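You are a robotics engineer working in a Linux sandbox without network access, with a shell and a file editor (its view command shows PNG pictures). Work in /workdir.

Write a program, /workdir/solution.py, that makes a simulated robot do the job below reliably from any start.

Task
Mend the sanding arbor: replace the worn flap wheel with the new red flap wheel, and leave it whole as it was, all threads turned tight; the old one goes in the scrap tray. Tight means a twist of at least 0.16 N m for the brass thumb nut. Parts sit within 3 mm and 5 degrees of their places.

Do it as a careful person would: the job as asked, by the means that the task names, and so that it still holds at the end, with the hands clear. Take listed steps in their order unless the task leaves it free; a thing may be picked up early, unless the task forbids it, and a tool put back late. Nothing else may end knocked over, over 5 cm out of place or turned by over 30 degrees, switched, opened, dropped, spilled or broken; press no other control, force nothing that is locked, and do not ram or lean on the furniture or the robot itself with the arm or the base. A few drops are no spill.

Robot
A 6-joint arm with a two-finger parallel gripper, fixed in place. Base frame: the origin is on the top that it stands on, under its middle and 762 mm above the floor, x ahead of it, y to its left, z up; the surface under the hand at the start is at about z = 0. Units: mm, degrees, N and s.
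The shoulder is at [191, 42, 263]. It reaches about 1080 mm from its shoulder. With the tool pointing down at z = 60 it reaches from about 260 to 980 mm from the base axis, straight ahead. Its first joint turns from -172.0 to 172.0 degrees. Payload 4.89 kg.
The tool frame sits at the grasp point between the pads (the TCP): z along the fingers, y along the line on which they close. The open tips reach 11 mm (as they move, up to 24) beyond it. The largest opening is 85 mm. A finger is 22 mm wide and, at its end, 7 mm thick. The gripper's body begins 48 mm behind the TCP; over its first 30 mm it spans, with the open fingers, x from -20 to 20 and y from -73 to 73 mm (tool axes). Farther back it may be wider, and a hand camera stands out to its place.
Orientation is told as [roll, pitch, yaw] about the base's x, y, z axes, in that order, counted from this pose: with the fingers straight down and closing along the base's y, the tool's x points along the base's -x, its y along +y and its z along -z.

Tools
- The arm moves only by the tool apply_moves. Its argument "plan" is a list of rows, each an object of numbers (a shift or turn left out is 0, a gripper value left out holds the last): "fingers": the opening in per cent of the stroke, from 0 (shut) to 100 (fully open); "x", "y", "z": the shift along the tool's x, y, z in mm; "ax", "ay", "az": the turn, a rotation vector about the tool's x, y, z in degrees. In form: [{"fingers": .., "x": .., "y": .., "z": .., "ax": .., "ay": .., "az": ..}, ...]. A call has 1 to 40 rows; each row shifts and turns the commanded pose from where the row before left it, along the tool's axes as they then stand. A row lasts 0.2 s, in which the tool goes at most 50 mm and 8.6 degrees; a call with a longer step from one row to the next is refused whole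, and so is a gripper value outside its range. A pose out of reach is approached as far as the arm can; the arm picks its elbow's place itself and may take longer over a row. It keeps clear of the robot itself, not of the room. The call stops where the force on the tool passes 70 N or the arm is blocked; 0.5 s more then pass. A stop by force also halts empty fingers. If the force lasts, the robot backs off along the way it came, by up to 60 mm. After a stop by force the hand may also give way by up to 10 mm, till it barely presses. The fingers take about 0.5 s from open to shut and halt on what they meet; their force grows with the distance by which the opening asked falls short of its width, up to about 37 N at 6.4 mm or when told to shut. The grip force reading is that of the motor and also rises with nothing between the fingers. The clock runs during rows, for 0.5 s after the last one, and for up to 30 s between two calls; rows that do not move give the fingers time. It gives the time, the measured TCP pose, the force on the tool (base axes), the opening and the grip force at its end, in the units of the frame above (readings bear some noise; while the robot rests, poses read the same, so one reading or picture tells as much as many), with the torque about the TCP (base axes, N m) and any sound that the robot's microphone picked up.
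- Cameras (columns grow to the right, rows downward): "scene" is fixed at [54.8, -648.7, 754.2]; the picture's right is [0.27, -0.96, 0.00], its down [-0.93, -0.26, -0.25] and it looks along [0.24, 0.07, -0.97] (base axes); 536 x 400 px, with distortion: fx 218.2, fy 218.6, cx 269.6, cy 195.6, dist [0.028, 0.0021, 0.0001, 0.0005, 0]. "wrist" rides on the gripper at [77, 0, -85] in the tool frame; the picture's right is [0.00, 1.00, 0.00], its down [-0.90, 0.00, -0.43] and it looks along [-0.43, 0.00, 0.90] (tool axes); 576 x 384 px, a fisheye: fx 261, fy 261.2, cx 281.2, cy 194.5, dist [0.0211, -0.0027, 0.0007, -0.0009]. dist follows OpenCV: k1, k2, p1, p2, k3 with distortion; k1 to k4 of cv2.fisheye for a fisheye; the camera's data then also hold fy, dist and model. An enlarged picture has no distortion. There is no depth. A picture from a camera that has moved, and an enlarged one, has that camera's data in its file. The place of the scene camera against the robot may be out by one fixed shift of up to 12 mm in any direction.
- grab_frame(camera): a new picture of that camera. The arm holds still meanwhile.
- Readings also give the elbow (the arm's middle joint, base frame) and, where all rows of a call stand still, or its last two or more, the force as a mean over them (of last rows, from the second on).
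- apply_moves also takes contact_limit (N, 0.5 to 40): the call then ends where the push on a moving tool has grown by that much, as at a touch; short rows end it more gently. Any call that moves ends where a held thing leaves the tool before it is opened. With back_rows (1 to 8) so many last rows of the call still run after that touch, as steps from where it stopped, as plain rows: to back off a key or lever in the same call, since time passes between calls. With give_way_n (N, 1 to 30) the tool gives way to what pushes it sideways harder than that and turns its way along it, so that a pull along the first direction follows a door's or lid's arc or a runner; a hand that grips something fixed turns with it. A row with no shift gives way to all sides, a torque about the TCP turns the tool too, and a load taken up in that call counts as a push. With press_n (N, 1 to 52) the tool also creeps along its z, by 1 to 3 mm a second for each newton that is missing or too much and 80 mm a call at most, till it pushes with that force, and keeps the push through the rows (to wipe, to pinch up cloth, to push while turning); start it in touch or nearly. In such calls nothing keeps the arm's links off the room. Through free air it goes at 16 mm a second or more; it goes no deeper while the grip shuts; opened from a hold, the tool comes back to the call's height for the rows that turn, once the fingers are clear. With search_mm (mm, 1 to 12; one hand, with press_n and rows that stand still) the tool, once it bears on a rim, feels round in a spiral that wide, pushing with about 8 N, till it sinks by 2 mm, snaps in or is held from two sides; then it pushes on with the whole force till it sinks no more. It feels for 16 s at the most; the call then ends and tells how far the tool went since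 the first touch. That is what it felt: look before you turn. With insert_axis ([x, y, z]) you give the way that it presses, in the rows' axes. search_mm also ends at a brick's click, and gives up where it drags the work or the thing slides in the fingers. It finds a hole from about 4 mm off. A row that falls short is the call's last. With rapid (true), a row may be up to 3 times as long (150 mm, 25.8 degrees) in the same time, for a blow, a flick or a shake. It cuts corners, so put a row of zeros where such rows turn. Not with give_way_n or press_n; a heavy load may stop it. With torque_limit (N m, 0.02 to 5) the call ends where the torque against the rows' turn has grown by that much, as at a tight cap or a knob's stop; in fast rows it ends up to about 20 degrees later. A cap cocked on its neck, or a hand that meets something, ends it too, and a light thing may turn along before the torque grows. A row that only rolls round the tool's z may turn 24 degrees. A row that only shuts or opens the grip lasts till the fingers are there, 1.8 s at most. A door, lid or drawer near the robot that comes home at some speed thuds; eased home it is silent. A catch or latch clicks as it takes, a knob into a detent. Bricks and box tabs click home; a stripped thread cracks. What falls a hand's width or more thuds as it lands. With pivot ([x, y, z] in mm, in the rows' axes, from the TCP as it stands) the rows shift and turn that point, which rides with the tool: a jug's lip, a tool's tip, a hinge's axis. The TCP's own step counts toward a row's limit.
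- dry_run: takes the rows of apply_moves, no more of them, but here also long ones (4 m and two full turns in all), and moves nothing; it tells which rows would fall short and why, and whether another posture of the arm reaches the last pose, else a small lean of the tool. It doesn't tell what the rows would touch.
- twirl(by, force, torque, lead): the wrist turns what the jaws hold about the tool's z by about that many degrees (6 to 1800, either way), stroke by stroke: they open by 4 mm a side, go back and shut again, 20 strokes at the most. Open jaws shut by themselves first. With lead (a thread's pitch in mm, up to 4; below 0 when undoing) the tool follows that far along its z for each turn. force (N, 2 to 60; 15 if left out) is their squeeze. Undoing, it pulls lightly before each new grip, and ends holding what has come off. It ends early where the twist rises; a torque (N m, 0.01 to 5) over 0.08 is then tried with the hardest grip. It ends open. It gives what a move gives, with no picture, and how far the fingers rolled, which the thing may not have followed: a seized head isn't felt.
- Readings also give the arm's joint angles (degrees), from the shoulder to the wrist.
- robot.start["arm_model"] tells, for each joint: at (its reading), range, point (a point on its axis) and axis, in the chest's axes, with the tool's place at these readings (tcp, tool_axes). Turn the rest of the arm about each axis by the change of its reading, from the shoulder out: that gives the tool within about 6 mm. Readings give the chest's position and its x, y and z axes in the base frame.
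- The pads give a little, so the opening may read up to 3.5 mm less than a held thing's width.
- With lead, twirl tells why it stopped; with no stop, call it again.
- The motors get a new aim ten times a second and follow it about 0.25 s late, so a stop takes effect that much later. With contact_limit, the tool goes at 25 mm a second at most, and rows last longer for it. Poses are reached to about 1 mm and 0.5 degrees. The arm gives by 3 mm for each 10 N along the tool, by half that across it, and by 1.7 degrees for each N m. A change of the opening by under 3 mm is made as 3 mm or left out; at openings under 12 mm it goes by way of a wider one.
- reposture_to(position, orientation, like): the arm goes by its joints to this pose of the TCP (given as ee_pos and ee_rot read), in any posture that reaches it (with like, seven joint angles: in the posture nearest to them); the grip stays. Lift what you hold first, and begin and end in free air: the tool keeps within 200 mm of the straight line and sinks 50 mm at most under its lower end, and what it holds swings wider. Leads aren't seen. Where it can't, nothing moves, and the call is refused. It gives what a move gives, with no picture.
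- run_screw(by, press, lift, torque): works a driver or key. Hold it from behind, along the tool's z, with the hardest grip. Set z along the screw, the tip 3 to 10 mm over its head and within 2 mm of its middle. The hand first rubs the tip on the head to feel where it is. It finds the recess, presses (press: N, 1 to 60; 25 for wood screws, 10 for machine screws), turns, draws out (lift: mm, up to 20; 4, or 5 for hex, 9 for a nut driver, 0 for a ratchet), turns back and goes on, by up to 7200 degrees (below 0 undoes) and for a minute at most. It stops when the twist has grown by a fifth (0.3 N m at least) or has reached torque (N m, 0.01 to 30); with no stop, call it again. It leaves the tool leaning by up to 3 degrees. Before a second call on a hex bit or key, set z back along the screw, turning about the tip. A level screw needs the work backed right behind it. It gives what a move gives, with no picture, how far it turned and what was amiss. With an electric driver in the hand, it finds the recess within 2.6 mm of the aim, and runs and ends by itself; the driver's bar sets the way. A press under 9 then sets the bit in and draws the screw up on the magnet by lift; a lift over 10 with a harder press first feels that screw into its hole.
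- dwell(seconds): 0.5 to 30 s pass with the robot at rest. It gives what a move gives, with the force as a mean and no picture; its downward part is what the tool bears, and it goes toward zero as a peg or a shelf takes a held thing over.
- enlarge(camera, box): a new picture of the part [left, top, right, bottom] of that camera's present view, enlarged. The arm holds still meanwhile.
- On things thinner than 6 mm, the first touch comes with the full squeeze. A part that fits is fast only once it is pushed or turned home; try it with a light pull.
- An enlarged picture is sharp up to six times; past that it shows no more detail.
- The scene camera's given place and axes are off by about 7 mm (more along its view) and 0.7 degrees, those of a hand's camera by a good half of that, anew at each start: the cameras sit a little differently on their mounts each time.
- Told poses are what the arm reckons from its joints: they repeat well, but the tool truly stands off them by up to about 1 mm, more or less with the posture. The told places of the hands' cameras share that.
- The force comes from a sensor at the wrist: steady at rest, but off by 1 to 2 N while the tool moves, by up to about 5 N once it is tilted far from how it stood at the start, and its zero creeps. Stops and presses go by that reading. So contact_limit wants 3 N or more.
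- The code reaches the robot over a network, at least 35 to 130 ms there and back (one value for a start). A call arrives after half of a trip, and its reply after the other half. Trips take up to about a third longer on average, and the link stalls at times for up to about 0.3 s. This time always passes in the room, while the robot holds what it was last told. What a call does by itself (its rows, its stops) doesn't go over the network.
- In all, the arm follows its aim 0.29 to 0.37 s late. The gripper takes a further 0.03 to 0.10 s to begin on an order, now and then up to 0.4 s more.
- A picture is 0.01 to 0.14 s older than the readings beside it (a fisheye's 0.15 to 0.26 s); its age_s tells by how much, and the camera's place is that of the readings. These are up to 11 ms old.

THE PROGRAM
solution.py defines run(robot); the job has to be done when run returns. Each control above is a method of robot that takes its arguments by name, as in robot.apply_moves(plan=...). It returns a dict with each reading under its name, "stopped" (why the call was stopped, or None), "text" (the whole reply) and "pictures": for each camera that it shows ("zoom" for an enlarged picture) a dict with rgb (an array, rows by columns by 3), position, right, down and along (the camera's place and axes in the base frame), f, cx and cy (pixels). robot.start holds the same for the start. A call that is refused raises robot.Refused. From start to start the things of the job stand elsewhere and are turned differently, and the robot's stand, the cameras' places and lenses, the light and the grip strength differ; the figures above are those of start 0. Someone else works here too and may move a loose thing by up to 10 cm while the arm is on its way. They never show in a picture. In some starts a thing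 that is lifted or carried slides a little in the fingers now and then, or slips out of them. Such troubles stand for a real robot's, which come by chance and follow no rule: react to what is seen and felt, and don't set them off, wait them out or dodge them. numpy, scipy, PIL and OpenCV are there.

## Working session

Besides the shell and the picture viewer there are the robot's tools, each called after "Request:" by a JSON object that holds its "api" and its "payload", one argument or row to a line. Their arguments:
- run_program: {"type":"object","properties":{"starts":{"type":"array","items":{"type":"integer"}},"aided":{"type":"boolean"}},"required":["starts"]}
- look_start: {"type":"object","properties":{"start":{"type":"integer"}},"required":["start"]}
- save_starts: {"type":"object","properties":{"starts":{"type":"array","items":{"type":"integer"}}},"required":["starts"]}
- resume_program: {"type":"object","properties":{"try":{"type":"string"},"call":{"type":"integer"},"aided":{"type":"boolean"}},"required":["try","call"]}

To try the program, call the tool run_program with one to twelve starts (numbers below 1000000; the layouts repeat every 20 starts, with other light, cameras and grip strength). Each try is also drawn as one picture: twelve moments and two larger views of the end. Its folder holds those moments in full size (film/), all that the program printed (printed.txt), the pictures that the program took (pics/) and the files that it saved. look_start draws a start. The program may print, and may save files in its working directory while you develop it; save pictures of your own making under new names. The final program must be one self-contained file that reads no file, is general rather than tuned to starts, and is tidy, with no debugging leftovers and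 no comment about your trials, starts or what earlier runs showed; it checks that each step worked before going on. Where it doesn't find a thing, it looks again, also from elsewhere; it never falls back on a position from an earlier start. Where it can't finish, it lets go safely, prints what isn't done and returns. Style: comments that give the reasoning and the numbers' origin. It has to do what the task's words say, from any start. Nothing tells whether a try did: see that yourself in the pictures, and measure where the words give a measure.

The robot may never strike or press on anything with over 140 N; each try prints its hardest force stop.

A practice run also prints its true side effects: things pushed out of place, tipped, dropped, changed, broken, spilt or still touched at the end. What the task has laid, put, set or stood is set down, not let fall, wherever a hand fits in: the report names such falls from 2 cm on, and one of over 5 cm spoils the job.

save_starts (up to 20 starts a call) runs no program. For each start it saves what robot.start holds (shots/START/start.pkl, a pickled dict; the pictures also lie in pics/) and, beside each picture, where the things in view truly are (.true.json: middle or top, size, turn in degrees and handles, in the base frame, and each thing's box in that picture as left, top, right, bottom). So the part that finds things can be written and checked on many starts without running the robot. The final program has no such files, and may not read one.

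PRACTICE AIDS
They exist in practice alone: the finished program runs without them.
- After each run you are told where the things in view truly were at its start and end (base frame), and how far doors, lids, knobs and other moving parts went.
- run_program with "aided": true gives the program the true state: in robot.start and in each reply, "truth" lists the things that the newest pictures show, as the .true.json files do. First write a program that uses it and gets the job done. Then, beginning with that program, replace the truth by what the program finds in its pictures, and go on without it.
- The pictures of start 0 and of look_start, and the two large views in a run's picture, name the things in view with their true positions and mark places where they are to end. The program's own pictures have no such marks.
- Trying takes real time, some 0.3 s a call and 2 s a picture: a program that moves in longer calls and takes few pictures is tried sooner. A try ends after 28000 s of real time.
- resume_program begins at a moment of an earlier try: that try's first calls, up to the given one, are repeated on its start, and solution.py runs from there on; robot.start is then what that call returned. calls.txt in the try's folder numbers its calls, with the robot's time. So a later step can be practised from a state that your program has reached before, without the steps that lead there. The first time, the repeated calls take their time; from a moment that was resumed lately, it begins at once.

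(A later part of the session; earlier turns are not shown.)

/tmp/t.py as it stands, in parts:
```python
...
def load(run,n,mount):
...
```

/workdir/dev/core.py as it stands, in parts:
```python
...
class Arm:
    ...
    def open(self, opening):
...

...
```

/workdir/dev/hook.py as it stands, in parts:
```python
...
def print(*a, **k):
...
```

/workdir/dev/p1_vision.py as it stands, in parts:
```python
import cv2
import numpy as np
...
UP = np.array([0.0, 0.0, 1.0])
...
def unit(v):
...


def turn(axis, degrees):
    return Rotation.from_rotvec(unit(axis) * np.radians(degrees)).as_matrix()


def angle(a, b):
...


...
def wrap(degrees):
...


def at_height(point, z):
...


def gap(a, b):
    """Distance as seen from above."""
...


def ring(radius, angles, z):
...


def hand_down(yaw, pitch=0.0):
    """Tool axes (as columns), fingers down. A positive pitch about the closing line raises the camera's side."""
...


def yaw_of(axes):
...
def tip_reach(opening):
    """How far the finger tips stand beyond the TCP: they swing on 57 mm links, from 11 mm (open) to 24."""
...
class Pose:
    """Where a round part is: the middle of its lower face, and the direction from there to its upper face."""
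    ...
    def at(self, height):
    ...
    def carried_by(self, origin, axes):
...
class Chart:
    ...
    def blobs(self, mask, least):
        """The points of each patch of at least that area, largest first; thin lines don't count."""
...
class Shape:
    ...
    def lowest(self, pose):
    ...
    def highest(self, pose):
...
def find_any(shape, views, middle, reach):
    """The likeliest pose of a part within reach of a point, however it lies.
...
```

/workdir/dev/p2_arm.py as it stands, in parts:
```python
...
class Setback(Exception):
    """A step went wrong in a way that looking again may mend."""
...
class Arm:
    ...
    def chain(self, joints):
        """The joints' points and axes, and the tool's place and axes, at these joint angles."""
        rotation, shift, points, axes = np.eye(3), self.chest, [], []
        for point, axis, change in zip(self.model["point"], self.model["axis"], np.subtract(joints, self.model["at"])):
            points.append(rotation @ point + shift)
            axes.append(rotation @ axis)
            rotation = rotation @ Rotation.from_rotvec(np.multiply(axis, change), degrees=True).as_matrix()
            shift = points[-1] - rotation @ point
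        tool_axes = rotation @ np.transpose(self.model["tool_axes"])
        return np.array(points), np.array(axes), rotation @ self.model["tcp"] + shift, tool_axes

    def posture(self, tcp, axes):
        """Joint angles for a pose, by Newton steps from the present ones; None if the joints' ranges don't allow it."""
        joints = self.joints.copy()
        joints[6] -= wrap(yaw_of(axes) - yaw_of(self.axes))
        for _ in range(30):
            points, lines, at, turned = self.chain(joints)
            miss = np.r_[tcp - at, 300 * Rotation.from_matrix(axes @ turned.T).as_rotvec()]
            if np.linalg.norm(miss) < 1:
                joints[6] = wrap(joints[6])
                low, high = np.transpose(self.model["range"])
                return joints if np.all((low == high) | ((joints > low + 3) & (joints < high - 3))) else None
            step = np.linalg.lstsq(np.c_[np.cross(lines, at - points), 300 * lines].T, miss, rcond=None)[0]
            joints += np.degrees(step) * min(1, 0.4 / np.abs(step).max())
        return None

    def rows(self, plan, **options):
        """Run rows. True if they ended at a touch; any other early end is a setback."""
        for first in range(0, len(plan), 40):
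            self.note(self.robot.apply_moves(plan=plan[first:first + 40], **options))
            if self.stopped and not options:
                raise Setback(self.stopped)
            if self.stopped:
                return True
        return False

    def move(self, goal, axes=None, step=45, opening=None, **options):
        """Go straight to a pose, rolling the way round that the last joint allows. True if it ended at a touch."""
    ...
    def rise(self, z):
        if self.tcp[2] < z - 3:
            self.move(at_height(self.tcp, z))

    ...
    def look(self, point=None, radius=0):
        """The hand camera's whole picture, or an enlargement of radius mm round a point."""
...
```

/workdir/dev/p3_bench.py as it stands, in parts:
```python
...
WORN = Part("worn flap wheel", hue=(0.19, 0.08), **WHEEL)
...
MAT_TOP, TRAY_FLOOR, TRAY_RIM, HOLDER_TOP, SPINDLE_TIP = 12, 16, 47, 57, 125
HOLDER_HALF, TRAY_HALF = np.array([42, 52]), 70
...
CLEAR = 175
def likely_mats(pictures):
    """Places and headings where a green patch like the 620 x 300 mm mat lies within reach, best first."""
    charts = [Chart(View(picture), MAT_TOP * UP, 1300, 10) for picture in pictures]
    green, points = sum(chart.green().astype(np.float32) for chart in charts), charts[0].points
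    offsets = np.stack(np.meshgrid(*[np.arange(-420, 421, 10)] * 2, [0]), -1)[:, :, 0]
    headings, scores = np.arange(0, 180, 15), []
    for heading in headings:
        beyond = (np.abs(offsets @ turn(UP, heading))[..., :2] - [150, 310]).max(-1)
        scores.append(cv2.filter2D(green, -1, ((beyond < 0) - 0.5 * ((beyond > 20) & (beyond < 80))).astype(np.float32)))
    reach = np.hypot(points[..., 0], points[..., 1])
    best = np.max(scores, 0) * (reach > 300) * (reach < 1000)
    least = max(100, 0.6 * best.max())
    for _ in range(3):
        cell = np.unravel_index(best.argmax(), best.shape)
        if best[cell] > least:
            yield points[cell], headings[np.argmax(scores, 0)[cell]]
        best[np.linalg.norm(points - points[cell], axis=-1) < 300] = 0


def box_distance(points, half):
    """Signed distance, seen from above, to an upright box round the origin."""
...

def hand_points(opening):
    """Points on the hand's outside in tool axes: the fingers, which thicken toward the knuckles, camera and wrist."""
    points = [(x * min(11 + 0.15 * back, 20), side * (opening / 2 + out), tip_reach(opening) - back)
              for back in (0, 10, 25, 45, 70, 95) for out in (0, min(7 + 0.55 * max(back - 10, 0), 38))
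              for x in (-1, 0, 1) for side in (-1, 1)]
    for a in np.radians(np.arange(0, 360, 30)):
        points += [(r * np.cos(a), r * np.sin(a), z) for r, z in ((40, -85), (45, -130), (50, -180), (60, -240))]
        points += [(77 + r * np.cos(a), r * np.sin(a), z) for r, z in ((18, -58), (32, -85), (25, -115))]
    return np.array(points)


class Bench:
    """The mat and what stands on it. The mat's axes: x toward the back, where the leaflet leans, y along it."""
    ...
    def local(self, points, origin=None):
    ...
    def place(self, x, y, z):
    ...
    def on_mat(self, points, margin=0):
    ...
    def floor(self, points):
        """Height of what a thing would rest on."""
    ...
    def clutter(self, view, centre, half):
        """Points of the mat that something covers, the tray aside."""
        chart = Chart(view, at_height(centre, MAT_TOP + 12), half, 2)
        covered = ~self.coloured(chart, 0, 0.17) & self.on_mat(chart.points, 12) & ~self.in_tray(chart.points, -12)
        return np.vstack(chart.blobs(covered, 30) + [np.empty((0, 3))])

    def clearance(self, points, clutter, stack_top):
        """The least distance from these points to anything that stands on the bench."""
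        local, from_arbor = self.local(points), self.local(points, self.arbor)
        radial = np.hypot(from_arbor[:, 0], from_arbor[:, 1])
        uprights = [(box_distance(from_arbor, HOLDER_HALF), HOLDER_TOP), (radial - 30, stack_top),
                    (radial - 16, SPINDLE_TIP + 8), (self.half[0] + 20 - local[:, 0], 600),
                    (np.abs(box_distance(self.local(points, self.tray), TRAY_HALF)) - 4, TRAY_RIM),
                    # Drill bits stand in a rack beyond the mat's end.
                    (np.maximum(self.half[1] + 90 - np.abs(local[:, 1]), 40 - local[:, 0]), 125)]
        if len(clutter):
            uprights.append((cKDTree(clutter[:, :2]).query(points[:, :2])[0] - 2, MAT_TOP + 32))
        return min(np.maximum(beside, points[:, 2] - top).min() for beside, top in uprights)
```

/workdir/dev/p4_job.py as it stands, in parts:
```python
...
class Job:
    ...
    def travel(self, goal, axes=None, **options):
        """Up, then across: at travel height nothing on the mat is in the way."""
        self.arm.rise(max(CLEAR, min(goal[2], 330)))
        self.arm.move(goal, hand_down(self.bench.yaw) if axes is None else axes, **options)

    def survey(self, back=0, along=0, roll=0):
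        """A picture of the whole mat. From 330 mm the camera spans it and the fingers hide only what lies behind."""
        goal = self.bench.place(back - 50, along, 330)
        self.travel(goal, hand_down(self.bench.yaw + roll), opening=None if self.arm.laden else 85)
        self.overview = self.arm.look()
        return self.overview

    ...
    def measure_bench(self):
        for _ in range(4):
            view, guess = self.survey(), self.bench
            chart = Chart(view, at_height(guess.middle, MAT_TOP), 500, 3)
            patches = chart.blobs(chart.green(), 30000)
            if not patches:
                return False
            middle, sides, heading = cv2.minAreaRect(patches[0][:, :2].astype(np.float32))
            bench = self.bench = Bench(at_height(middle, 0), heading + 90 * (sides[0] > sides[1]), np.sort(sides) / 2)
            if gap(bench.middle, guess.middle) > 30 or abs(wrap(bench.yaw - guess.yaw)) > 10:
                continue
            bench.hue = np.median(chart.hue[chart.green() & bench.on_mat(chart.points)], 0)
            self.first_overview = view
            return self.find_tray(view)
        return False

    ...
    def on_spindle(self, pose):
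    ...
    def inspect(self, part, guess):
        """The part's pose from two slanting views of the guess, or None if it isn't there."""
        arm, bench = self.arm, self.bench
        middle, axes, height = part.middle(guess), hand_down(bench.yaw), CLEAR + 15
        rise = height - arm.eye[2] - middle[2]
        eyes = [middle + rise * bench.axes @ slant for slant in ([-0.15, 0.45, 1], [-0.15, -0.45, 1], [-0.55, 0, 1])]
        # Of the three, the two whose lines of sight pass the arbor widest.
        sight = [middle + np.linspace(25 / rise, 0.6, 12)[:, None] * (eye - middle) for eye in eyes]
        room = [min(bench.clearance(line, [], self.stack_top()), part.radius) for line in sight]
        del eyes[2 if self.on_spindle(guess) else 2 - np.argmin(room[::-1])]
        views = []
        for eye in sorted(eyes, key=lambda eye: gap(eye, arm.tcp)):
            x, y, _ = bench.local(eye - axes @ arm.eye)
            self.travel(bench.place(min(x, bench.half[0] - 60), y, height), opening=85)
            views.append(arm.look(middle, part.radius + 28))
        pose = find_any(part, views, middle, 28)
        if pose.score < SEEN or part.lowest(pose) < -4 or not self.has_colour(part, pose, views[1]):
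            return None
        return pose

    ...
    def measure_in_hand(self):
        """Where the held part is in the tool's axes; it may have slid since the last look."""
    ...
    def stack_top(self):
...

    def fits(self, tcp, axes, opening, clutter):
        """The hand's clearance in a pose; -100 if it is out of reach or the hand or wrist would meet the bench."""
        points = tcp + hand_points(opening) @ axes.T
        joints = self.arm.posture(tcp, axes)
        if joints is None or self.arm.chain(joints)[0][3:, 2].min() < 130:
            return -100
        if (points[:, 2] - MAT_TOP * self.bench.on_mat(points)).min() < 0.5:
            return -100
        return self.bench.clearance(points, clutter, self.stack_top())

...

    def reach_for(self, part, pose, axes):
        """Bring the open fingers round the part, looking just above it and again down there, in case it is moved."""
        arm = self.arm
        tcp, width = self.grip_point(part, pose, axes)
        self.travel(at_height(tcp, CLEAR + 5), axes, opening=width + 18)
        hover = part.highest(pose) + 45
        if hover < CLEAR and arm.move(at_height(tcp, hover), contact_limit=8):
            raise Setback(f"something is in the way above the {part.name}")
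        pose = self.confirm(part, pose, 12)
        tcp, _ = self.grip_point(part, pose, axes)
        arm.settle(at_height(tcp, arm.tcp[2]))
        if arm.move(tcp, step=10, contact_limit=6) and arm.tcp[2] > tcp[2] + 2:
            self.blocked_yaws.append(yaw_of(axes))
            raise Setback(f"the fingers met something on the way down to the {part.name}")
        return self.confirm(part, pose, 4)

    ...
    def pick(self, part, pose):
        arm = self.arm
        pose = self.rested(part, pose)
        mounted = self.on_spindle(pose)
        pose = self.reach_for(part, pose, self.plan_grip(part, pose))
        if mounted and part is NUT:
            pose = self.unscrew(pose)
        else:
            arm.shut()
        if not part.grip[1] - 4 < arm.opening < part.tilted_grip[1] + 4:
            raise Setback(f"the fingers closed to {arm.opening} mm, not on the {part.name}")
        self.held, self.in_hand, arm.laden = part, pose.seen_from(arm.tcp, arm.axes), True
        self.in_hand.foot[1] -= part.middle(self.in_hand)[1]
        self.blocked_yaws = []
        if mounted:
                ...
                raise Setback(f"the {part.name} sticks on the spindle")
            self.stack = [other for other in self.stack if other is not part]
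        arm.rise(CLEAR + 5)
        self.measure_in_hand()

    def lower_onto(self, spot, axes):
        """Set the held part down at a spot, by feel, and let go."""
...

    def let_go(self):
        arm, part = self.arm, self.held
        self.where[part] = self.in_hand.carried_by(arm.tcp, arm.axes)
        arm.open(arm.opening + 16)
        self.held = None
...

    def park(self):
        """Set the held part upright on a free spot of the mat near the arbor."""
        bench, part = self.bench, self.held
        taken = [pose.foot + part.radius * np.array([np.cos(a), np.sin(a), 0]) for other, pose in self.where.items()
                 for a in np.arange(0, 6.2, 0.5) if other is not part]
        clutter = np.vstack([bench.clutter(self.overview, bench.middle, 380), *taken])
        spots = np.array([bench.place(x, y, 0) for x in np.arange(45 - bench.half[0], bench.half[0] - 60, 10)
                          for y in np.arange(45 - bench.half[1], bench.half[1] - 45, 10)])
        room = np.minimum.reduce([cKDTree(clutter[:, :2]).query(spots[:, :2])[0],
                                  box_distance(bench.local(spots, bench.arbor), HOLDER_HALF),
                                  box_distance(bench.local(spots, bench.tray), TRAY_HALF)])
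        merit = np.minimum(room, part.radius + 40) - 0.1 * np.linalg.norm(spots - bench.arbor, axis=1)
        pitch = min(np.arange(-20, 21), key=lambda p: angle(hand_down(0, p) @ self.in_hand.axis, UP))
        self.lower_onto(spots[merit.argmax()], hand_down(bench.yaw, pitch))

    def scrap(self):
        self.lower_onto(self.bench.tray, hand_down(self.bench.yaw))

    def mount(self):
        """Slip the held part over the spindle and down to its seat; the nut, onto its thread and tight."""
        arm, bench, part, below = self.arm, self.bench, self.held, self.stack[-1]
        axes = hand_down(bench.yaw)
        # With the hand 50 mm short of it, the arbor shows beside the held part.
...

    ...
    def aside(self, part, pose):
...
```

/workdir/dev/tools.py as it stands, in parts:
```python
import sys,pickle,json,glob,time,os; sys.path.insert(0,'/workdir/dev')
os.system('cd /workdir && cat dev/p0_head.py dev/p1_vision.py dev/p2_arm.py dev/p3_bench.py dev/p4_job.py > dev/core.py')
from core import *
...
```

```bash
cd /workdir && tail -12 runs/013_start0/log.txt | cut -c1-200; echo; tail -8 runs/013_start1/log.txt | cut -c1-200; echo; tail -8 runs/013_start2/log.txt | cut -c1-200; echo; grep -n -B4 -A6 "slipped" runs/013_start5/log.txt | cut -c1-210; python - <<'E'
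import pickle
s=pickle.load(open('shots/0/start.pkl','rb')); print(s['arm_model'])
E
```

```text
86 332.8 apply reach_for<pick [144.4 -720.1 148.4] [0.0 -0.4 -0.1] F [0.3 0.5 0.6] Mz 0.0 w 76.3     
87 334.1 apply reach_for<pick [145.2 -720.3 148.8] [0.3 0.3 0.4] F [0.0 0.6 0.5] Mz 0.01 w 76.3     
88 337.1 apply reach_for<pick [145.2 -719.8 103.3] [-0.1 0.1 -0.1] F [0.3 0.2 0.5] Mz 0.0 w 76.3 contact_limit=6    
    FIT confirm<reach_for worn flap wheel [89] mid [145.1 -719.8 89.1] axis [-0.1 0.2] t0.2 score 0.50 TRUE [145 -720 89] y-90 t0 0.2s
90 339.0 apply shut<pick [145.2 -719.9 103.5] [0.1 -0.1 0.0] F [0.1 0.2 0.8] Mz 0.0 w 58.0     
91 342.6 apply pick<bring [145.3 -719.7 162.0] [0.0 -0.1 -0.1] F [0.2 0.1 -1.1] Mz -0.01 w 58.0 contact_limit=12    
92 343.9 apply pick<bring [145.2 -719.5 180.0] [0.0 -0.1 -0.1] F [0.5 0.5 -0.7] Mz -0.02 w 58.0     
    FIT measure_in_hand<pick worn flap wheel [93] mid [144.9 -719.6 166.1] axis [-0.8 0.5] t1.0 score 0.52 TRUE [145 -719 165] y-90 t0 0.2s
94 346.2 apply lower_onto<scrap [144.0 -908.9 180.2] [-0.4 0.2 -0.1] F [0.0 0.2 -0.3] Mz -0.01 w 58.0     
PRINT worn flap wheel: the hand didn't get to its goal; looking again
95 347.1 apply survey<recover [144.1 -907.4 192.6] [-0.6 0.2 -0.1] F [-0.3 0.3 -0.9] Mz -0.02 w 58.0     
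PRINT the hand didn't get to its goal. Not done: put the worn wheel in the tray, put on the red wheel, put on the flange, put on the nut, tighten the nut

113 366.5 apply open<recover [233.8 -898.0 188.4] [-1.1 -0.2 0.0] F [0.2 0.0 0.6] Mz 0.02 w 84.6     
114 367.4 apply inspect<locate [233.8 -898.0 188.4] [-1.1 -0.2 0.0] F [0.3 0.0 0.5] Mz 0.01 w 84.6     
PRINT worn flap wheel: the hand didn't get to its goal; looking again
115 368.7 apply open<recover [233.8 -898.0 188.4] [-1.1 -0.2 0.0] F [0.1 0.1 0.6] Mz 0.01 w 84.6     
116 369.6 apply inspect<locate [234.1 -898.5 188.2] [-1.2 -0.3 0.0] F [0.0 0.0 0.5] Mz 0.01 w 84.6     
PRINT worn flap wheel: the hand didn't get to its goal; looking again
117 371.1 apply open<recover [234.1 -898.5 188.2] [-1.2 -0.3 0.0] F [0.2 -0.1 0.5] Mz 0.01 w 84.6     
PRINT the worn flap wheel couldn't be put in its place. Not done: put the worn wheel in the tray, put on the red wheel, put on the flange, put on the nut, tighten the nut

58 281.4 apply open<recover [382.8 -854.9 189.1] [-0.9 -0.3 0.0] F [-0.1 -0.2 0.0] Mz 0.0 w 84.7     
59 282.4 apply inspect<locate [381.9 -855.0 189.3] [-0.9 -0.3 0.0] F [0.0 0.3 0.2] Mz -0.01 w 84.7     
PRINT brass thumb nut: the hand didn't get to its goal; looking again
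60 283.7 apply open<recover [381.9 -855.0 189.3] [-0.9 -0.3 0.0] F [-0.0 -0.1 0.2] Mz 0.0 w 84.7     
61 284.6 apply inspect<locate [382.3 -856.0 188.9] [-1.1 -0.3 0.0] F [0.1 0.0 0.2] Mz -0.01 w 84.7     
PRINT brass thumb nut: the hand didn't get to its goal; looking again
62 285.9 apply open<recover [382.3 -856.0 188.9] [-1.1 -0.3 0.0] F [0.0 -0.0 0.1] Mz -0.01 w 84.7     
PRINT the brass thumb nut couldn't be put in its place. Not done: take off the nut, take off the flange, put the worn wheel in the tray, put on the red wheel, put on the flange, put on the nut, tighte

54-63 282.7 apply reach_for<pick [194.7 -669.0 134.3] [0.0 0.3 0.0] F [0.1 -0.0 -0.0] Mz 0.02 w 39.6 contact_limit=6    
55-    FIT confirm<reach_for clamping flange [64] mid [195.1 -669.0 110.8] axis [-0.1 0.0] t0.1 score 0.74 TRUE [195 -670 111] y-90 t0 0.2s
56-65 284.4 apply shut<pick [194.6 -668.9 134.5] [0.0 0.3 0.0] F [0.1 0.3 0.3] Mz 0.0 w 22.1     
57-66 286.2 apply pick<bring [194.7 -669.1 162.8] [0.0 0.3 0.0] F [0.1 0.5 -0.4] Mz -0.01 w 0.0 contact_limit=12   stopped in row 7: the held thing left the tool 
58:PRINT clamping flange: the part slipped out of the fingers; looking again
59-67 287.8 apply open<recover [194.7 -669.1 162.9] [0.0 0.3 0.0] F [0.1 0.4 -0.3] Mz -0.01 w 46.8     
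60-68 289.1 apply recover<bring [194.7 -669.0 180.0] [0.0 0.3 0.0] F [-0.1 0.6 -0.5] Mz -0.01 w 46.8     
61-69 290.4 apply inspect<locate [194.6 -669.3 190.4] [0.2 -0.2 0.0] F [-0.1 0.3 -0.6] Mz 0.0 w 46.8     
62-70 292.1 apply inspect<locate [239.8 -574.1 189.8] [-0.1 -0.2 0.0] F [-0.2 0.4 -0.4] Mz 0.01 w 84.8     
63-72 294.2 apply inspect<locate [240.4 -764.0 190.0] [0.0 -0.2 0.0] F [0.1 -0.6 -0.1] Mz 0.01 w 84.8     
64-    FIT inspect<locate clamping flange [71, 73] mid [194.8 -669.1 110.8] axis [0.0 0.0] t0.0 score 0.65 TRUE [195 -670 111] y-90 t0 1.6s
--
70-    FIT confirm<reach_for clamping flange [79] mid [195.3 -669.1 110.8] axis [-0.1 0.0] t0.1 score 0.74 TRUE [195 -670 111] y-90 t0 0.2s
71-80 305.0 apply shut<pick [195.3 -668.7 133.7] [-0.1 0.2 0.0] F [-0.6 0.1 0.0] Mz 0.02 w 22.1     
72-81 307.2 apply pick<bring [195.2 -668.6 162.7] [-0.1 0.2 0.0] F [-0.4 0.1 -1.1] Mz 0.0 w 22.1 contact_limit=12    
73-82 308.4 apply pick<bring [195.4 -668.6 179.7] [0.0 -0.3 0.0] F [-0.1 0.8 -0.6] Mz 0.0 w 0.0    stopped in row 3: the held thing left the tool 
74:PRINT clamping flange: the part slipped out of the fingers; looking again
75-83 310.1 apply open<recover [195.4 -668.6 179.6] [0.0 -0.3 0.0] F [-0.0 0.6 -0.6] Mz 0.0 w 46.8     
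76-84 311.4 apply inspect<locate [195.3 -668.6 189.8] [0.0 -0.3 0.0] F [0.1 0.1 -0.1] Mz 0.01 w 46.8     
77-85 313.1 apply inspect<locate [240.9 -763.1 190.0] [-0.1 0.2 0.0] F [0.1 -0.4 -0.2] Mz 0.01 w 85.2     
78-87 315.2 apply inspect<locate [240.7 -573.8 190.3] [0.1 0.2 0.0] F [-0.5 0.5 -0.1] Mz 0.0 w 85.2     
79-    FIT inspect<locate clamping flange [86, 88] mid [195.1 -669.2 111.0] axis [0.0 0.0] t0.0 score 0.63 TRUE [195 -669 111] y-91 t0 1.6s
80-89 318.6 apply reach_for<pick [195.3 -669.2 180.2] [0.0 0.0 0.0] F [-0.6 -0.2 0.0] Mz 0.01 w 40.0     
--
87-96 328.2 apply pick<bring [195.4 -668.6 162.0] [0.0 0.0 0.0] F [-0.6 0.3 -0.7] Mz -0.01 w 22.1 contact_limit=12    
88-97 329.5 apply pick<bring [195.6 -668.6 180.5] [0.0 0.0 0.0] F [-0.5 0.7 -1.2] Mz 0.0 w 22.1     
89-    FIT measure_in_hand<pick clamping flange [98] mid [195.4 -667.8 157.7] axis [-0.7 0.1] t0.7 score 0.80 TRUE [195 -669 157] y-91 t0 0.2s
90-99 331.4 apply lower_onto<park [210.0 -553.9 180.2] [0.0 0.9 0.0] F [-0.1 0.5 -0.5] Mz 0.01 w 0.0    stopped in row 5: the held thing left the tool 
91:PRINT clamping flange: the part slipped out of the fingers; looking again
92-100 332.9 apply open<recover [209.9 -553.9 180.1] [0.0 0.9 0.0] F [-0.1 -0.3 -0.5] Mz 0.01 w 47.2     
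93-101 334.1 apply inspect<locate [210.2 -554.1 190.3] [0.0 0.9 0.0] F [-0.8 0.2 -0.2] Mz 0.0 w 47.2     
94-102 335.8 apply inspect<locate [247.5 -667.7 190.0] [0.0 0.1 0.0] F [0.2 -0.2 -0.3] Mz 0.0 w 85.2     
95-104 338.1 apply inspect<locate [248.4 -438.1 189.4] [-0.1 0.1 0.0] F [-0.1 0.6 -0.1] Mz 0.01 w 85.2     
96-    FIT inspect<locate clamping flange [103, 105] mid [209.3 -547.5 18.7] axis [0.0 0.0] t0.0 score 0.66 TRUE [210 -548 19] y-92 t0 1.5s
97-106 341.6 apply inspect<locate [243.6 -587.1 190.4] [0.0 0.1 0.0] F [-0.2 -0.3 -0.2] Mz 0.01 w 85.2     
{'at': [-72.2, -10.62, 0.0, 110.62, 100.0, 90.0, -72.21], 'range': [[-170.0, 170.0], [-95.0, 112.0], [0.0, 0.0], [2.0, 164.0], [-66.0, 273.0], [-170.0, 170.0], [-175.0, 175.0]], 'point': [[60.0, 0.0, 0.0], [191.4, 42.2, 0.0], [191.4, 42.2, 0.0], [42.7, 76.7, 417.8], [160.7, -290.9, 349.7], [281.6, -252.0, 349.7], [312.2, -347.3, 249.7]], 'axis': [[0.0, 0.0, 1.0], [0.9521, 0.3057, 0.0], [0.0, 0.0, 0.0], [0.9521, 0.3057, 0.0], [-0.9521, -0.3057, 0.0], [-0.3057, 0.9521, -0.0001], [0.0001, -0.0001, -1.0]], 'slides': [False, False, False, False, False, False, False], 'tcp': [312.2, -347.3, 107.7], 'tool_axes': [[-1.0, -0.0002, -0.0001], [-0.0002, 1.0, -0.0001], [0.0001, -0.0001, -1.0]]}
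```

```bash
cd /workdir && python - <<'E'
import pickle,glob,numpy as np
for k in sorted(glob.glob('runs/01[01]_*/shots.pkl')):
    S=pickle.load(open(k,'rb')); out=[]
    for s in S:
        if s['tag'] in('red gripped','carry'):
            t=[t for t in s['truth'] if t['name']=='red flap wheel']
            if t:
                t=t[0]; d=(np.array(t['centre'])-s['p'])@s['R']; yaw=np.degrees(np.arctan2(-s['R'][0,1],s['R'][1,1]))
                out.append('%.0f,%.0f,%.0f t%.0f y%.0f'%(*d,t['tilt'],(t['yaw']-yaw)%360))
    print(k[9:16],' | '.join(out))
E
sed -n 60,88p dev/collect.py
```

```text
start1/ 0,-0,16 t0 y31 | 0,-0,16 t1 y31 | -0,0,16 t0 y31 | 0,-0,16 t0 y32 | 0,-0,16 t0 y31 | 0,0,17 t0 y31 | -0,0,16 t1 y31 | -0,0,16 t0 y32
start2/ -0,0,17 t0 y123 | -0,0,17 t0 y123 | -1,1,160 t0 y132
start3/ 
start5/ 0,0,18 t23 y195 | -0,0,18 t24 y196 | -1,-0,18 t23 y196 | 0,-0,18 t24 y195 | -0,0,19 t23 y196 | -0,-0,18 t24 y195 | -0,0,18 t23 y196 | 0,0,18 t23 y195
start10 -0,0,16 t0 y219 | -1,-0,16 t0 y219 | -1,-0,16 t0 y219 | -1,-1,16 t0 y219 | -0,-0,16 t0 y219 | -1,-1,16 t0 y219 | -1,-0,15 t0 y219 | -0,-0,16 t0 y219
start11 0,0,16 t0 y307 | 1,0,16 t0 y307 | 0,-0,16 t0 y307 | 1,-0,15 t0 y307 | 1,0,16 t0 y307 | 1,-1,15 t0 y307 | 0,-0,16 t0 y307 | 0,0,16 t0 y307
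start12 0,0,17 t0 y8 | -0,0,17 t0 y8 | 0,-0,17 t0 y8 | 0,0,17 t0 y8 | 1,1,17 t0 y8 | -0,0,17 t0 y360 | 0,-0,17 t0 y0 | 0,-0,17 t0 y0
start13 -0,0,16 t0 y157 | -1,-0,16 t0 y157 | -0,-0,17 t0 y157 | -0,-0,16 t0 y157 | -0,0,17 t0 y157 | 0,-0,16 t0 y157 | -0,-0,16 t0 y157 | -0,-0,16 t0 y157
start14 0,-0,16 t0 y331 | 1,-0,16 t0 y330 | 1,0,16 t0 y331 | 0,0,16 t0 y331 | -0,-0,16 t0 y331 | 1,-0,17 t0 y331 | 1,0,17 t0 y331 | 1,1,15 t0 y331
start16 
start18 -0,1,17 t0 y103 | 0,0,16 t0 y103 | -0,0,17 t1 y102 | 0,0,16 t0 y102 | 1,-0,16 t0 y103 | -0,-0,17 t0 y103 | 1,0,16 t0 y103 | 0,0,17 t0 y103
start4/ -0,0,17 t0 y103 | -0,-0,17 t1 y103 | 0,-0,16 t0 y102 | -39,73,173 t0 y103
start6/ 0,1,17 t0 y272 | -0,0,16 t0 y272 | -0,-0,17 t0 y272 | -0,1,16 t0 y272 | 0,0,17 t0 y276 | 0,0,16 t0 y276 | 0,0,17 t0 y275 | -0,-0,17 t0 y276
start7/ 1,0,17 t0 y181 | 1,0,17 t0 y181 | 0,0,17 t0 y181 | 1,0,17 t0 y181 | 1,-0,17 t0 y181 | 1,0,17 t0 y181 | 1,1,17 t0 y181 | 0,-0,17 t0 y181
start8/ -0,0,16 t0 y95 | -1,1,16 t0 y95 | -0,-0,16 t0 y98 | -1,1,17 t0 y99 | -1,0,16 t0 y98 | -0,0,16 t0 y98 | -1,0,17 t0 y99 | -0,0,16 t0 y98
start9/ 0,0,17 t0 y106 | 0,0,17 t1 y106 | 0,0,17 t0 y106 | -0,-0,17 t0 y106 | 0,0,17 t0 y106 | -0,0,17 t0 y106 | 0,0,17 t0 y106 | -0,1,17 t0 y104
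        for tgt in ([40,-15,0,90,75,90,40],[0,-28,0,112,84,90,0],[-40,-28,0,112,84,90,-40],[-80,-28,0,112,84,90,-80]):
            p,R=fk(m,tgt); a.take(robot.reposture_to(position=list(map(float,p)),orientation=[0,0,0],like=tgt))
    t=truth(robot.start,'brass thumb nut'); c=np.array(t['centre'][:2]+[0.]); Y=t['yaw']+90
    ex=rz(Y)[:,0]
    a.go([a.p[0],a.p[1],max(330,a.p[2])])
    a.go(c+55*ex+up(330),down(Y)); look('survey')
    T=c+up(133)
    def view(yaw,rel,tilt=0):
        R=down(Y+yaw)@ry(tilt); a.go(T-R@np.array(rel,float),R); look('cal',T,48)
    s=1 if a.q[6]<0 else -1
    view(0,[0,0,130]); view(0,[60,0,45]); view(0,[0,0,45]); view(0,[0,0,45],-25); view(-90*s,[0,0,45]); view(-180*s,[0,0,45]); view(-180*s,[0,0,130])
    a.go(c+up(230),down(Y)); r=look('over')
    red=np.array(truth(r,'red flap wheel')['centre']); red[2]=0
    D=down(Y)
    if (red-c)@ex>0 and np.linalg.norm(red-c)<140: D=down(Y+180)
    if (red-c)@ex>0 and abs(np.cross(ex,red-c)[2])>60: D=down(Y)
    a.go(red+up(180),D); r=look('redfar')
    for k in range(3):
        red=np.array(truth(r,'red flap wheel')['centre']); red[2]=0
        a.go(red+up(95),D); r=look('red',red+up(42),72)
        if np.linalg.norm((truth(r,'red flap wheel')['centre']-red)[:2])<2: break
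    a.go(red+up(43),step=15,contact_limit=10); r=look('red low',red+up(42),80)
    if a.last['stopped']: a.go(a.p+up(150)); return
    a.grip(0); look('red gripped',a.p,80)
    for k,p in enumerate([red+up(70),red+up(200),c+up(200),c+120*ex+up(200),c+up(200),red+up(200),red+up(50)]):
        a.go(p,D); r=look('carry',a.p,80)
        if a.last['gripper_width']<40:
            a.go(a.p,fingers=100,still=8); look('dropped'); return
    a.go(red+up(35),step=2,contact_limit=4); a.grip(100); a.go(red+up(200)); look('end')
```

```bash
cd /workdir && python - <<'E'
import json,glob,numpy as np,pickle
for k in range(20):
    T={}
    for f in glob.glob(f'shots/{k}/**/*.true.json',recursive=True)+glob.glob(f'pics/*start{k}_*.true.json'):
        d=json.load(open(f)); 
        for t in (d if isinstance(d,list) else d.get('things',[])): T[t['name']]=t
    m=pickle.load(open(f'shots/{k}/start.pkl','rb'))['arm_model']
    c=lambda n:(T[n].get('centre') or T[n].get('top')) if n in T else None
    r=lambda n:'%s r%.0f'%(c(n)[:2],np.hypot(c(n)[0]-m['point'][0][0],c(n)[1]-m['point'][0][1])) if c(n) else '-'
    print(k,m['point'][0],'nut',r('brass thumb nut'),'tray',r('scrap tray'),'red',r('red flap wheel'))
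E
ls shots/0 shots/0/* | head -20
```

```text
0 [60.0, 0.0, 0.0] nut [145.0, -720.0] r725 tray [145.0, -925.0] r929 red [235.0, -500.0] r530
1 [60.0, 0.0, 0.0] nut [195.0, -620.0] r635 tray [195.0, -825.0] r836 red [255.0, -381.0] r428
2 [60.0, 0.0, 0.0] nut [245.0, -720.0] r743 tray [245.0, -925.0] r943 red [356.0, -620.0] r687
3 [60.0, 0.0, 0.0] nut [195.0, -670.0] r683 tray [195.0, -875.0] r885 red [298.0, -518.0] r570
4 [60.0, 0.0, 0.0] nut [195.0, -670.0] r683 tray [195.0, -875.0] r885 red [316.0, -450.0] r518
5 [60.0, 0.0, 0.0] nut [195.0, -670.0] r683 tray [195.0, -875.0] r885 red [93.0, -657.0] r658
6 [60.0, 0.0, 0.0] nut [195.0, -670.0] r683 tray [195.0, -875.0] r885 red [207.0, -554.0] r573
7 [60.0, 0.0, 0.0] nut [195.0, -720.0] r733 tray [195.0, -925.0] r935 red [118.0, -619.0] r622
8 [60.0, 0.0, 0.0] nut [195.0, -570.0] r586 tray [195.0, -775.0] r787 red [301.0, -408.0] r474
9 [60.0, 0.0, 0.0] nut [245.0, -620.0] r647 tray [245.0, -825.0] r845 red [320.0, -504.0] r567
10 [60.0, 0.0, 0.0] nut [145.0, -670.0] r675 tray [145.0, -875.0] r879 red [225.0, -391.0] r424
11 [60.0, 0.0, 0.0] nut [245.0, -670.0] r695 tray [245.0, -875.0] r894 red [267.0, -392.0] r443
12 [60.0, 0.0, 0.0] nut [95.0, -720.0] r721 tray [95.0, -925.0] r926 red [3.0, -732.0] r734
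13 [60.0, 0.0, 0.0] nut [245.0, -620.0] r647 tray [245.0, -825.0] r845 red [315.0, -338.0] r423
14 [60.0, 0.0, 0.0] nut [95.0, -670.0] r671 tray [95.0, -875.0] r876 red [210.0, -504.0] r526
15 [60.0, 0.0, 0.0] nut [145.0, -720.0] r725 tray [145.0, -925.0] r929 red [293.0, -515.0] r565
16 [60.0, 0.0, 0.0] nut [195.0, -570.0] r586 tray [195.0, -775.0] r787 red [191.0, -467.0] r485
17 [60.0, 0.0, 0.0] nut [145.0, -670.0] r675 tray [145.0, -875.0] r879 red [217.0, -388.0] r419
18 [60.0, 0.0, 0.0] nut [265.0, 612.0] r645 tray [410.0, 757.0] r834 red [84.0, 552.0] r553
19 [60.0, 0.0, 0.0] nut [245.0, -620.0] r647 tray [245.0, -825.0] r845 red [328.0, -578.0] r637
shots/0/start.pkl

shots/0:
pics
start.pkl

shots/0/pics:
000_scene.json
000_scene.png
000_scene.true.json
000_wrist.json
000_wrist.png
000_wrist.true.json
```

```bash
cd /workdir && python - <<'E'
p='dev/p1_vision.py'; s=open(p).read()
s=s.replace('''    return Rotation.from_rotvec(unit(axis) * np.radians(degrees)).as_matrix()
''','''    return cv2.Rodrigues(unit(axis) * np.radians(degrees))[0]
''')
open(p,'w').write(s)
p='dev/p0_head.py'; s=open(p).read(); print(s)
p='dev/p1_vision.py'
p='dev/p2_arm.py'; s=open(p).read()
s=s.replace("rotation @ Rotation.from_rotvec(np.multiply(axis, change), degrees=True).as_matrix()","rotation @ cv2.Rodrigues(np.multiply(axis, np.radians(change)))[0]")
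s=s.replace('''    def rows(self, plan''','''    def nearest(self, goal, axes):
        """The goal, drawn in toward the robot as far as the arm's reach demands."""
        inward = -unit(at_height(goal, 0))
        for pull in range(0, 300, 8):
            if self.posture(goal + pull * inward, axes) is not None:
                return goal + pull * inward
        raise Setback("the hand can't get there")

    def rows(self, plan''')
s=s.replace('''            self.move(at_height(self.tcp, z))''','''            self.move(self.nearest(at_height(self.tcp, z), self.aim))''')
s=s.replace('''                low, high = np.transpose(self.model["range"])
                return joints if np.all((low == high) | ((joints > low + 3) & (joints < high - 3))) else None''','''                low, high = np.transpose(self.model["range"])
                # The elbow stays well bent: the model is good to 6 mm, and a stretched arm can't be steered.
                margin = np.array([3, 3, -1, 16, 3, 3, 2])
                return joints if np.all((joints > low + margin) & (joints < high - margin)) else None''')
s=s.replace('''        for _ in range(4):
            self.move(goal, axes)
            if gap(goal, self.tcp) < 0.45:''','''        for _ in range(3):
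            self.move(goal, axes)
            if gap(goal, self.tcp) < 0.6:''')
open(p,'w').write(s)

p='dev/p3_bench.py'; s=open(p).read()
s=s.replace('''        """Points of the mat that something covers, the tray aside."""''','''        """Points of the mat that something covers, the tray and the holder aside."""''')
s=s.replace('''        return np.vstack(chart.blobs(covered, 30)''','''        covered &= box_distance(self.local(chart.points, self.arbor), HOLDER_HALF) > 0
        return np.vstack(chart.blobs(covered, 30)''')
s=s.replace('''        """The least distance from these points to anything that stands on the bench."""''','''        """The least distance from these points to anything that stands on the bench; clutter is a tree of points."""''')
s=s.replace('''        if len(clutter):
            uprights.append((cKDTree(clutter[:, :2]).query(points[:, :2])[0] - 2, MAT_TOP + 32))''','''        if clutter:
            uprights.append((clutter.query(points[:, :2], distance_upper_bound=40)[0] - 2, MAT_TOP + 32))''')
s=s.replace("def hand_points(opening):","@functools.cache\ndef hand_points(opening):")
open(p,'w').write(s)
p='dev/p1_vision.py'; s=open(p).read()
if s.startswith('import cv2'): s='import functools\nimport itertools\n\n'+s
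open(p,'w').write(s)
p='dev/p0_head.py'; s=open(p).read()
s=s.replace('import cv2','import functools\nimport itertools\n\nimport cv2')
open(p,'w').write(s)

p='dev/p4_job.py'; s=open(p).read()
s=s.replace('''        self.arm.rise(max(CLEAR, min(goal[2], 330)))
        self.arm.move(goal, hand_down(self.bench.yaw) if axes is None else axes, **options)
''','''        axes = hand_down(self.bench.yaw) if axes is None else axes
        self.arm.rise(CLEAR)
        self.arm.move(self.arm.nearest(goal, axes), axes, **options)
''')
s=s.replace('''        goal = self.bench.place(back - 50, along, 330)
''','''        goal = self.bench.place(back - 50, along, 330)
        self.arm.rise(330 if self.overview is None else CLEAR)
''')
a=s.index("        eyes = [middle + rise"); b=s.index("        pose = find_any(")
s=s[:a]+'''        spots = []
        for slant in ((-0.15, 0.45), (-0.15, -0.45), (-0.55, 0), (-0.5, 0.4), (-0.5, -0.4), (0.05, 0)):
            x, y, _ = bench.local(middle - axes @ arm.eye) + rise * np.r_[slant, 0]
            spot = arm.nearest(bench.place(min(x, bench.half[0] - 60), y, height), axes)
            sight = middle + np.linspace(25 / rise, 0.6, 12)[:, None] * (spot + axes @ arm.eye - middle)
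            hidden = 0 if self.on_spindle(guess) else max(part.radius - bench.clearance(sight, None, self.stack_top()), 0)
            spots.append((spot, hidden + 0.1 * len(spots)))
        # The best pair is 40 degrees apart or more, and the arbor hides little of the part from either.
        pair = max(itertools.combinations(spots, 2),
                   key=lambda two: 40 * min(gap(two[0][0], two[1][0]) / rise, 0.75) - two[0][1] - two[1][1])
        views = []
        for spot, _ in sorted(pair, key=lambda one: gap(one[0], arm.tcp)):
            self.travel(spot, opening=85)
            views.append(arm.look(middle, part.radius + 28))
'''+s[b:]
a=s.index("    def fits(self"); b=s.index("    def reach_for(")
s=s[:a]+'''    def room(self, tcp, axes, opening, clutter):
        """The hand's clearance in a pose, up to the 12 mm that are enough."""
        points = tcp + hand_points(round(opening)) @ axes.T
        if (points[:, 2] - MAT_TOP * self.bench.on_mat(points)).min() < 0.5:
            return -100
        return min(self.bench.clearance(points, clutter, self.stack_top()), 12)

    def choose(self, options):
        """The best of some (merit, tcp, axes) that the arm can come down to, with its wrist clear of the bench."""
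        for merit, tcp, axes in sorted(options, key=lambda option: -option[0]):
            joints = self.arm.posture(tcp, axes)
            if merit < -90 or joints is None or self.arm.chain(joints)[0][3:, 2].min() < 115:
                continue
            if self.arm.posture(tcp + 70 * UP, axes) is not None:
                return tcp, axes
        raise Setback("the hand has no way to get there")

    def grip_point(self, part, pose, axes):
        height, width, bite = part.tilted_grip if pose.tilt > 12 else part.grip
        return pose.at(height) - axes[:, 2] * (tip_reach(width) - bite), width

    def plan_grip(self, part, pose):
        """The hand's axes for a grip across the part with room round it, and if possible along its axis."""
        bench, middle = self.bench, part.middle(pose)
        if self.on_spindle(pose):
            return hand_down(bench.yaw)
        x, y, _ = bench.local(middle)
        self.travel(bench.place(min(x + 60, bench.half[0] - 60), y, CLEAR + 15), opening=85)
        clutter = bench.clutter(self.arm.look(), middle, 90)
        clutter = cKDTree(clutter[np.linalg.norm((clutter - middle)[:, :2], axis=1) > part.radius + 9, :2])
        options = []
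        for yaw, pitch in itertools.product(bench.yaw + np.arange(-180, 180, 10), range(-36, 37, 4)):
            axes = hand_down(yaw, pitch)
            skew = abs(90 - angle(axes[:, 1], pose.axis))
            tcp, width = self.grip_point(part, pose, axes)
            tried = sum(abs(wrap(2 * (yaw - other))) < 50 for other in self.blocked_yaws)
            cost = 0.02 * abs(yaw - bench.yaw) + 0.7 * skew + 0.2 * angle(-axes[:, 2], pose.axis) + 15 * tried
            options.append((self.room(tcp, axes, width + 18, clutter) - cost, tcp, axes))
        return self.choose(options)[1]

'''+s[b:]
s=s.replace('''        hover = part.highest(pose) + 45
        if hover < CLEAR and arm.move(at_height(tcp, hover), contact_limit=8):
''','''        hover = part.highest(pose) + 45
        if hover < CLEAR and arm.move(at_height(tcp, hover), contact_limit=8):
''')
s=s.replace('''        arm.rise(CLEAR + 5)
        self.measure_in_hand()

    def lower_onto''','''        else:
            arm.rise(arm.tcp[2] + 15)
            self.measure_in_hand()

    def lower_onto''')
a=s.index("    def lower_onto("); b=s.index("    def let_go(")
s=s[:a]+'''    def set_down(self, spots, merits, clutter):
        """Set the held part down, by feel and as upright as the hand can turn it, at the best of some spots."""
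        arm, bench, part = self.arm, self.bench, self.held
        upright = min(range(-40, 75), key=lambda pitch: angle(hand_down(0, pitch) @ self.in_hand.axis, UP))
        options = []
        for yaw, pitch in itertools.product(bench.yaw + np.arange(-180, 180, 30), upright + np.arange(-12, 13, 4)):
            axes = hand_down(yaw, pitch)
            hanging = self.in_hand.carried_by(np.zeros(3), axes)
            cost = 0.6 * hanging.tilt + 0.01 * abs(wrap(yaw - yaw_of(arm.axes)))
            for spot, merit in zip(spots, merits):
                tcp = at_height(spot - part.middle(hanging), bench.floor(spot) - part.lowest(hanging))
                options.append((merit + 2 * self.room(tcp, axes, arm.opening + 12, clutter) - cost, tcp, axes))
        goal, axes = self.choose(options)
        self.travel(at_height(goal, CLEAR), axes)
        arm.move(at_height(goal, goal[2] + 45))
        if arm.move(goal + 8 * UP, step=10, contact_limit=5) and arm.tcp[2] > goal[2] + 14:
            raise Setback(f"something is in the way of the {part.name}")
        arm.move(goal - 7 * UP, step=1.5, contact_limit=4)
        self.let_go()

'''+s[b:]
s=s.replace("arm.open(arm.opening + 16)","arm.open(arm.opening + 12)")
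a=s.index("    def park("); b=s.index("    def mount(")
s=s[:a]+'''    def park(self):
        """Set the held part on a free spot of the mat, near the arbor and rather on the robot's side."""
        bench, part = self.bench, self.held
        taken = [pose.foot + ring(other.radius, np.arange(0, 6.2, 0.5), 0)
                 for other, pose in self.where.items() if other is not part]
        clutter = cKDTree(np.vstack([bench.clutter(self.overview, bench.middle, 380), *taken])[:, :2])
        spots = np.array([bench.place(x, y, 0) for x in np.arange(45 - bench.half[0], bench.half[0] - 60, 15)
                          for y in np.arange(45 - bench.half[1], bench.half[1] - 45, 15)])
        room = np.minimum.reduce([clutter.query(spots[:, :2])[0],
                                  box_distance(bench.local(spots, bench.arbor), HOLDER_HALF),
                                  box_distance(bench.local(spots, bench.tray), TRAY_HALF)])
        merits = np.minimum(room - part.radius - 40, 0) - 0.1 * np.linalg.norm(spots - bench.arbor, axis=1)
        merits -= 0.03 * np.linalg.norm(spots, axis=1)
        best = np.argsort(-merits)[:12]
        self.set_down(spots[best], merits[best] - merits.max(), clutter)

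    def scrap(self):
        """Set the held wheel in the tray, as near its middle as the arm reaches."""
        offsets = np.array([[x, y, 0] for x in range(-24, 25, 8) for y in range(-24, 25, 8)])
        self.set_down(self.bench.tray + offsets @ self.bench.axes.T, -0.15 * np.linalg.norm(offsets, axis=1), None)

'''+s[b:]
open(p,'w').write(s)
E
head -12 dev/p1_vision.py; dev/build.sh dev; cat > /tmp/t.py <<'E'
import sys; sys.path.insert(0,'dev')
from tools import *
class R: start=pickle.load(open('shots/2/start.pkl','rb'))
R.start['stopped']=None
j=Job(R); a=j.arm
for g in ([144,-925,180],[233.8,-920,188.4],[245,-925,45],[245,-925,115]):
    t=time.time(); n=a.nearest(np.array(g,float),hand_down(0)); print(n,np.hypot(n[0]-60,n[1]),a.posture(n,hand_down(0)),time.time()-t)
j.bench=Bench(np.array([300,-720,0.]),0); j.bench.arbor=np.array([245,-720,0.]); j.bench.tray=np.array([245,-925,0.])
a.opening=58; j.held=WORN; j.in_hand=Pose([0,0,29],-UP)
def ch(o):
    t=time.time(); r=Job.choose(j,o); print(len(o),r[0],yaw_of(r[1]),r[1][:,2],time.time()-t); raise GiveUp
j.choose=ch; t=time.time()
try: j.scrap()
except GiveUp: print(time.time()-t)
E
python /tmp/t.py
```

```text
"""Mend the sanding arbor: nut, flange and worn wheel come off; red wheel, flange and nut go on.

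Every part is moved by the same loop: find it with the hand camera, stop if it already is where it belongs,
else pick it up and deliver it. A part that was moved, slid or dropped is thus simply found and fetched again.
Units are mm, degrees and N; heights count from the bench top.
"""

import functools
import itertools

import cv2
import numpy as np
from scipy.ndimage import map_coordinates
from scipy.optimize import least_squares
from scipy.spatial import cKDTree
from scipy.spatial.transform import Rotation

UP = np.array([0.0, 0.0, 1.0])

1287 solution.py
[ 139.08 -893.38  180.  ] 896.8738042553945 [-93.54  68.08   0.    21.91  89.98  89.99 -93.54] 0.028296232223510742
[ 223.95 -881.23  188.4 ] 896.353300982911 [-88.07  68.03   0.    20.77  88.79  89.99 -88.07] 0.03352022171020508
[ 236.81 -894.07   45.  ] 911.3812777372482 [-87.28  77.48   0.    22.54 100.02  89.99 -87.28] 0.027812957763671875
[ 236.81 -894.07  115.  ] 911.3812777372482 [-87.28  74.41   0.    18.56  92.97  89.99 -87.28] 0.025230884552001953
4116 [ 244.03 -923.31   47.27] -59.99999999999999 [ 0.07 -0.12 -0.99] 0.9827628135681152
1.8109793663024902
```

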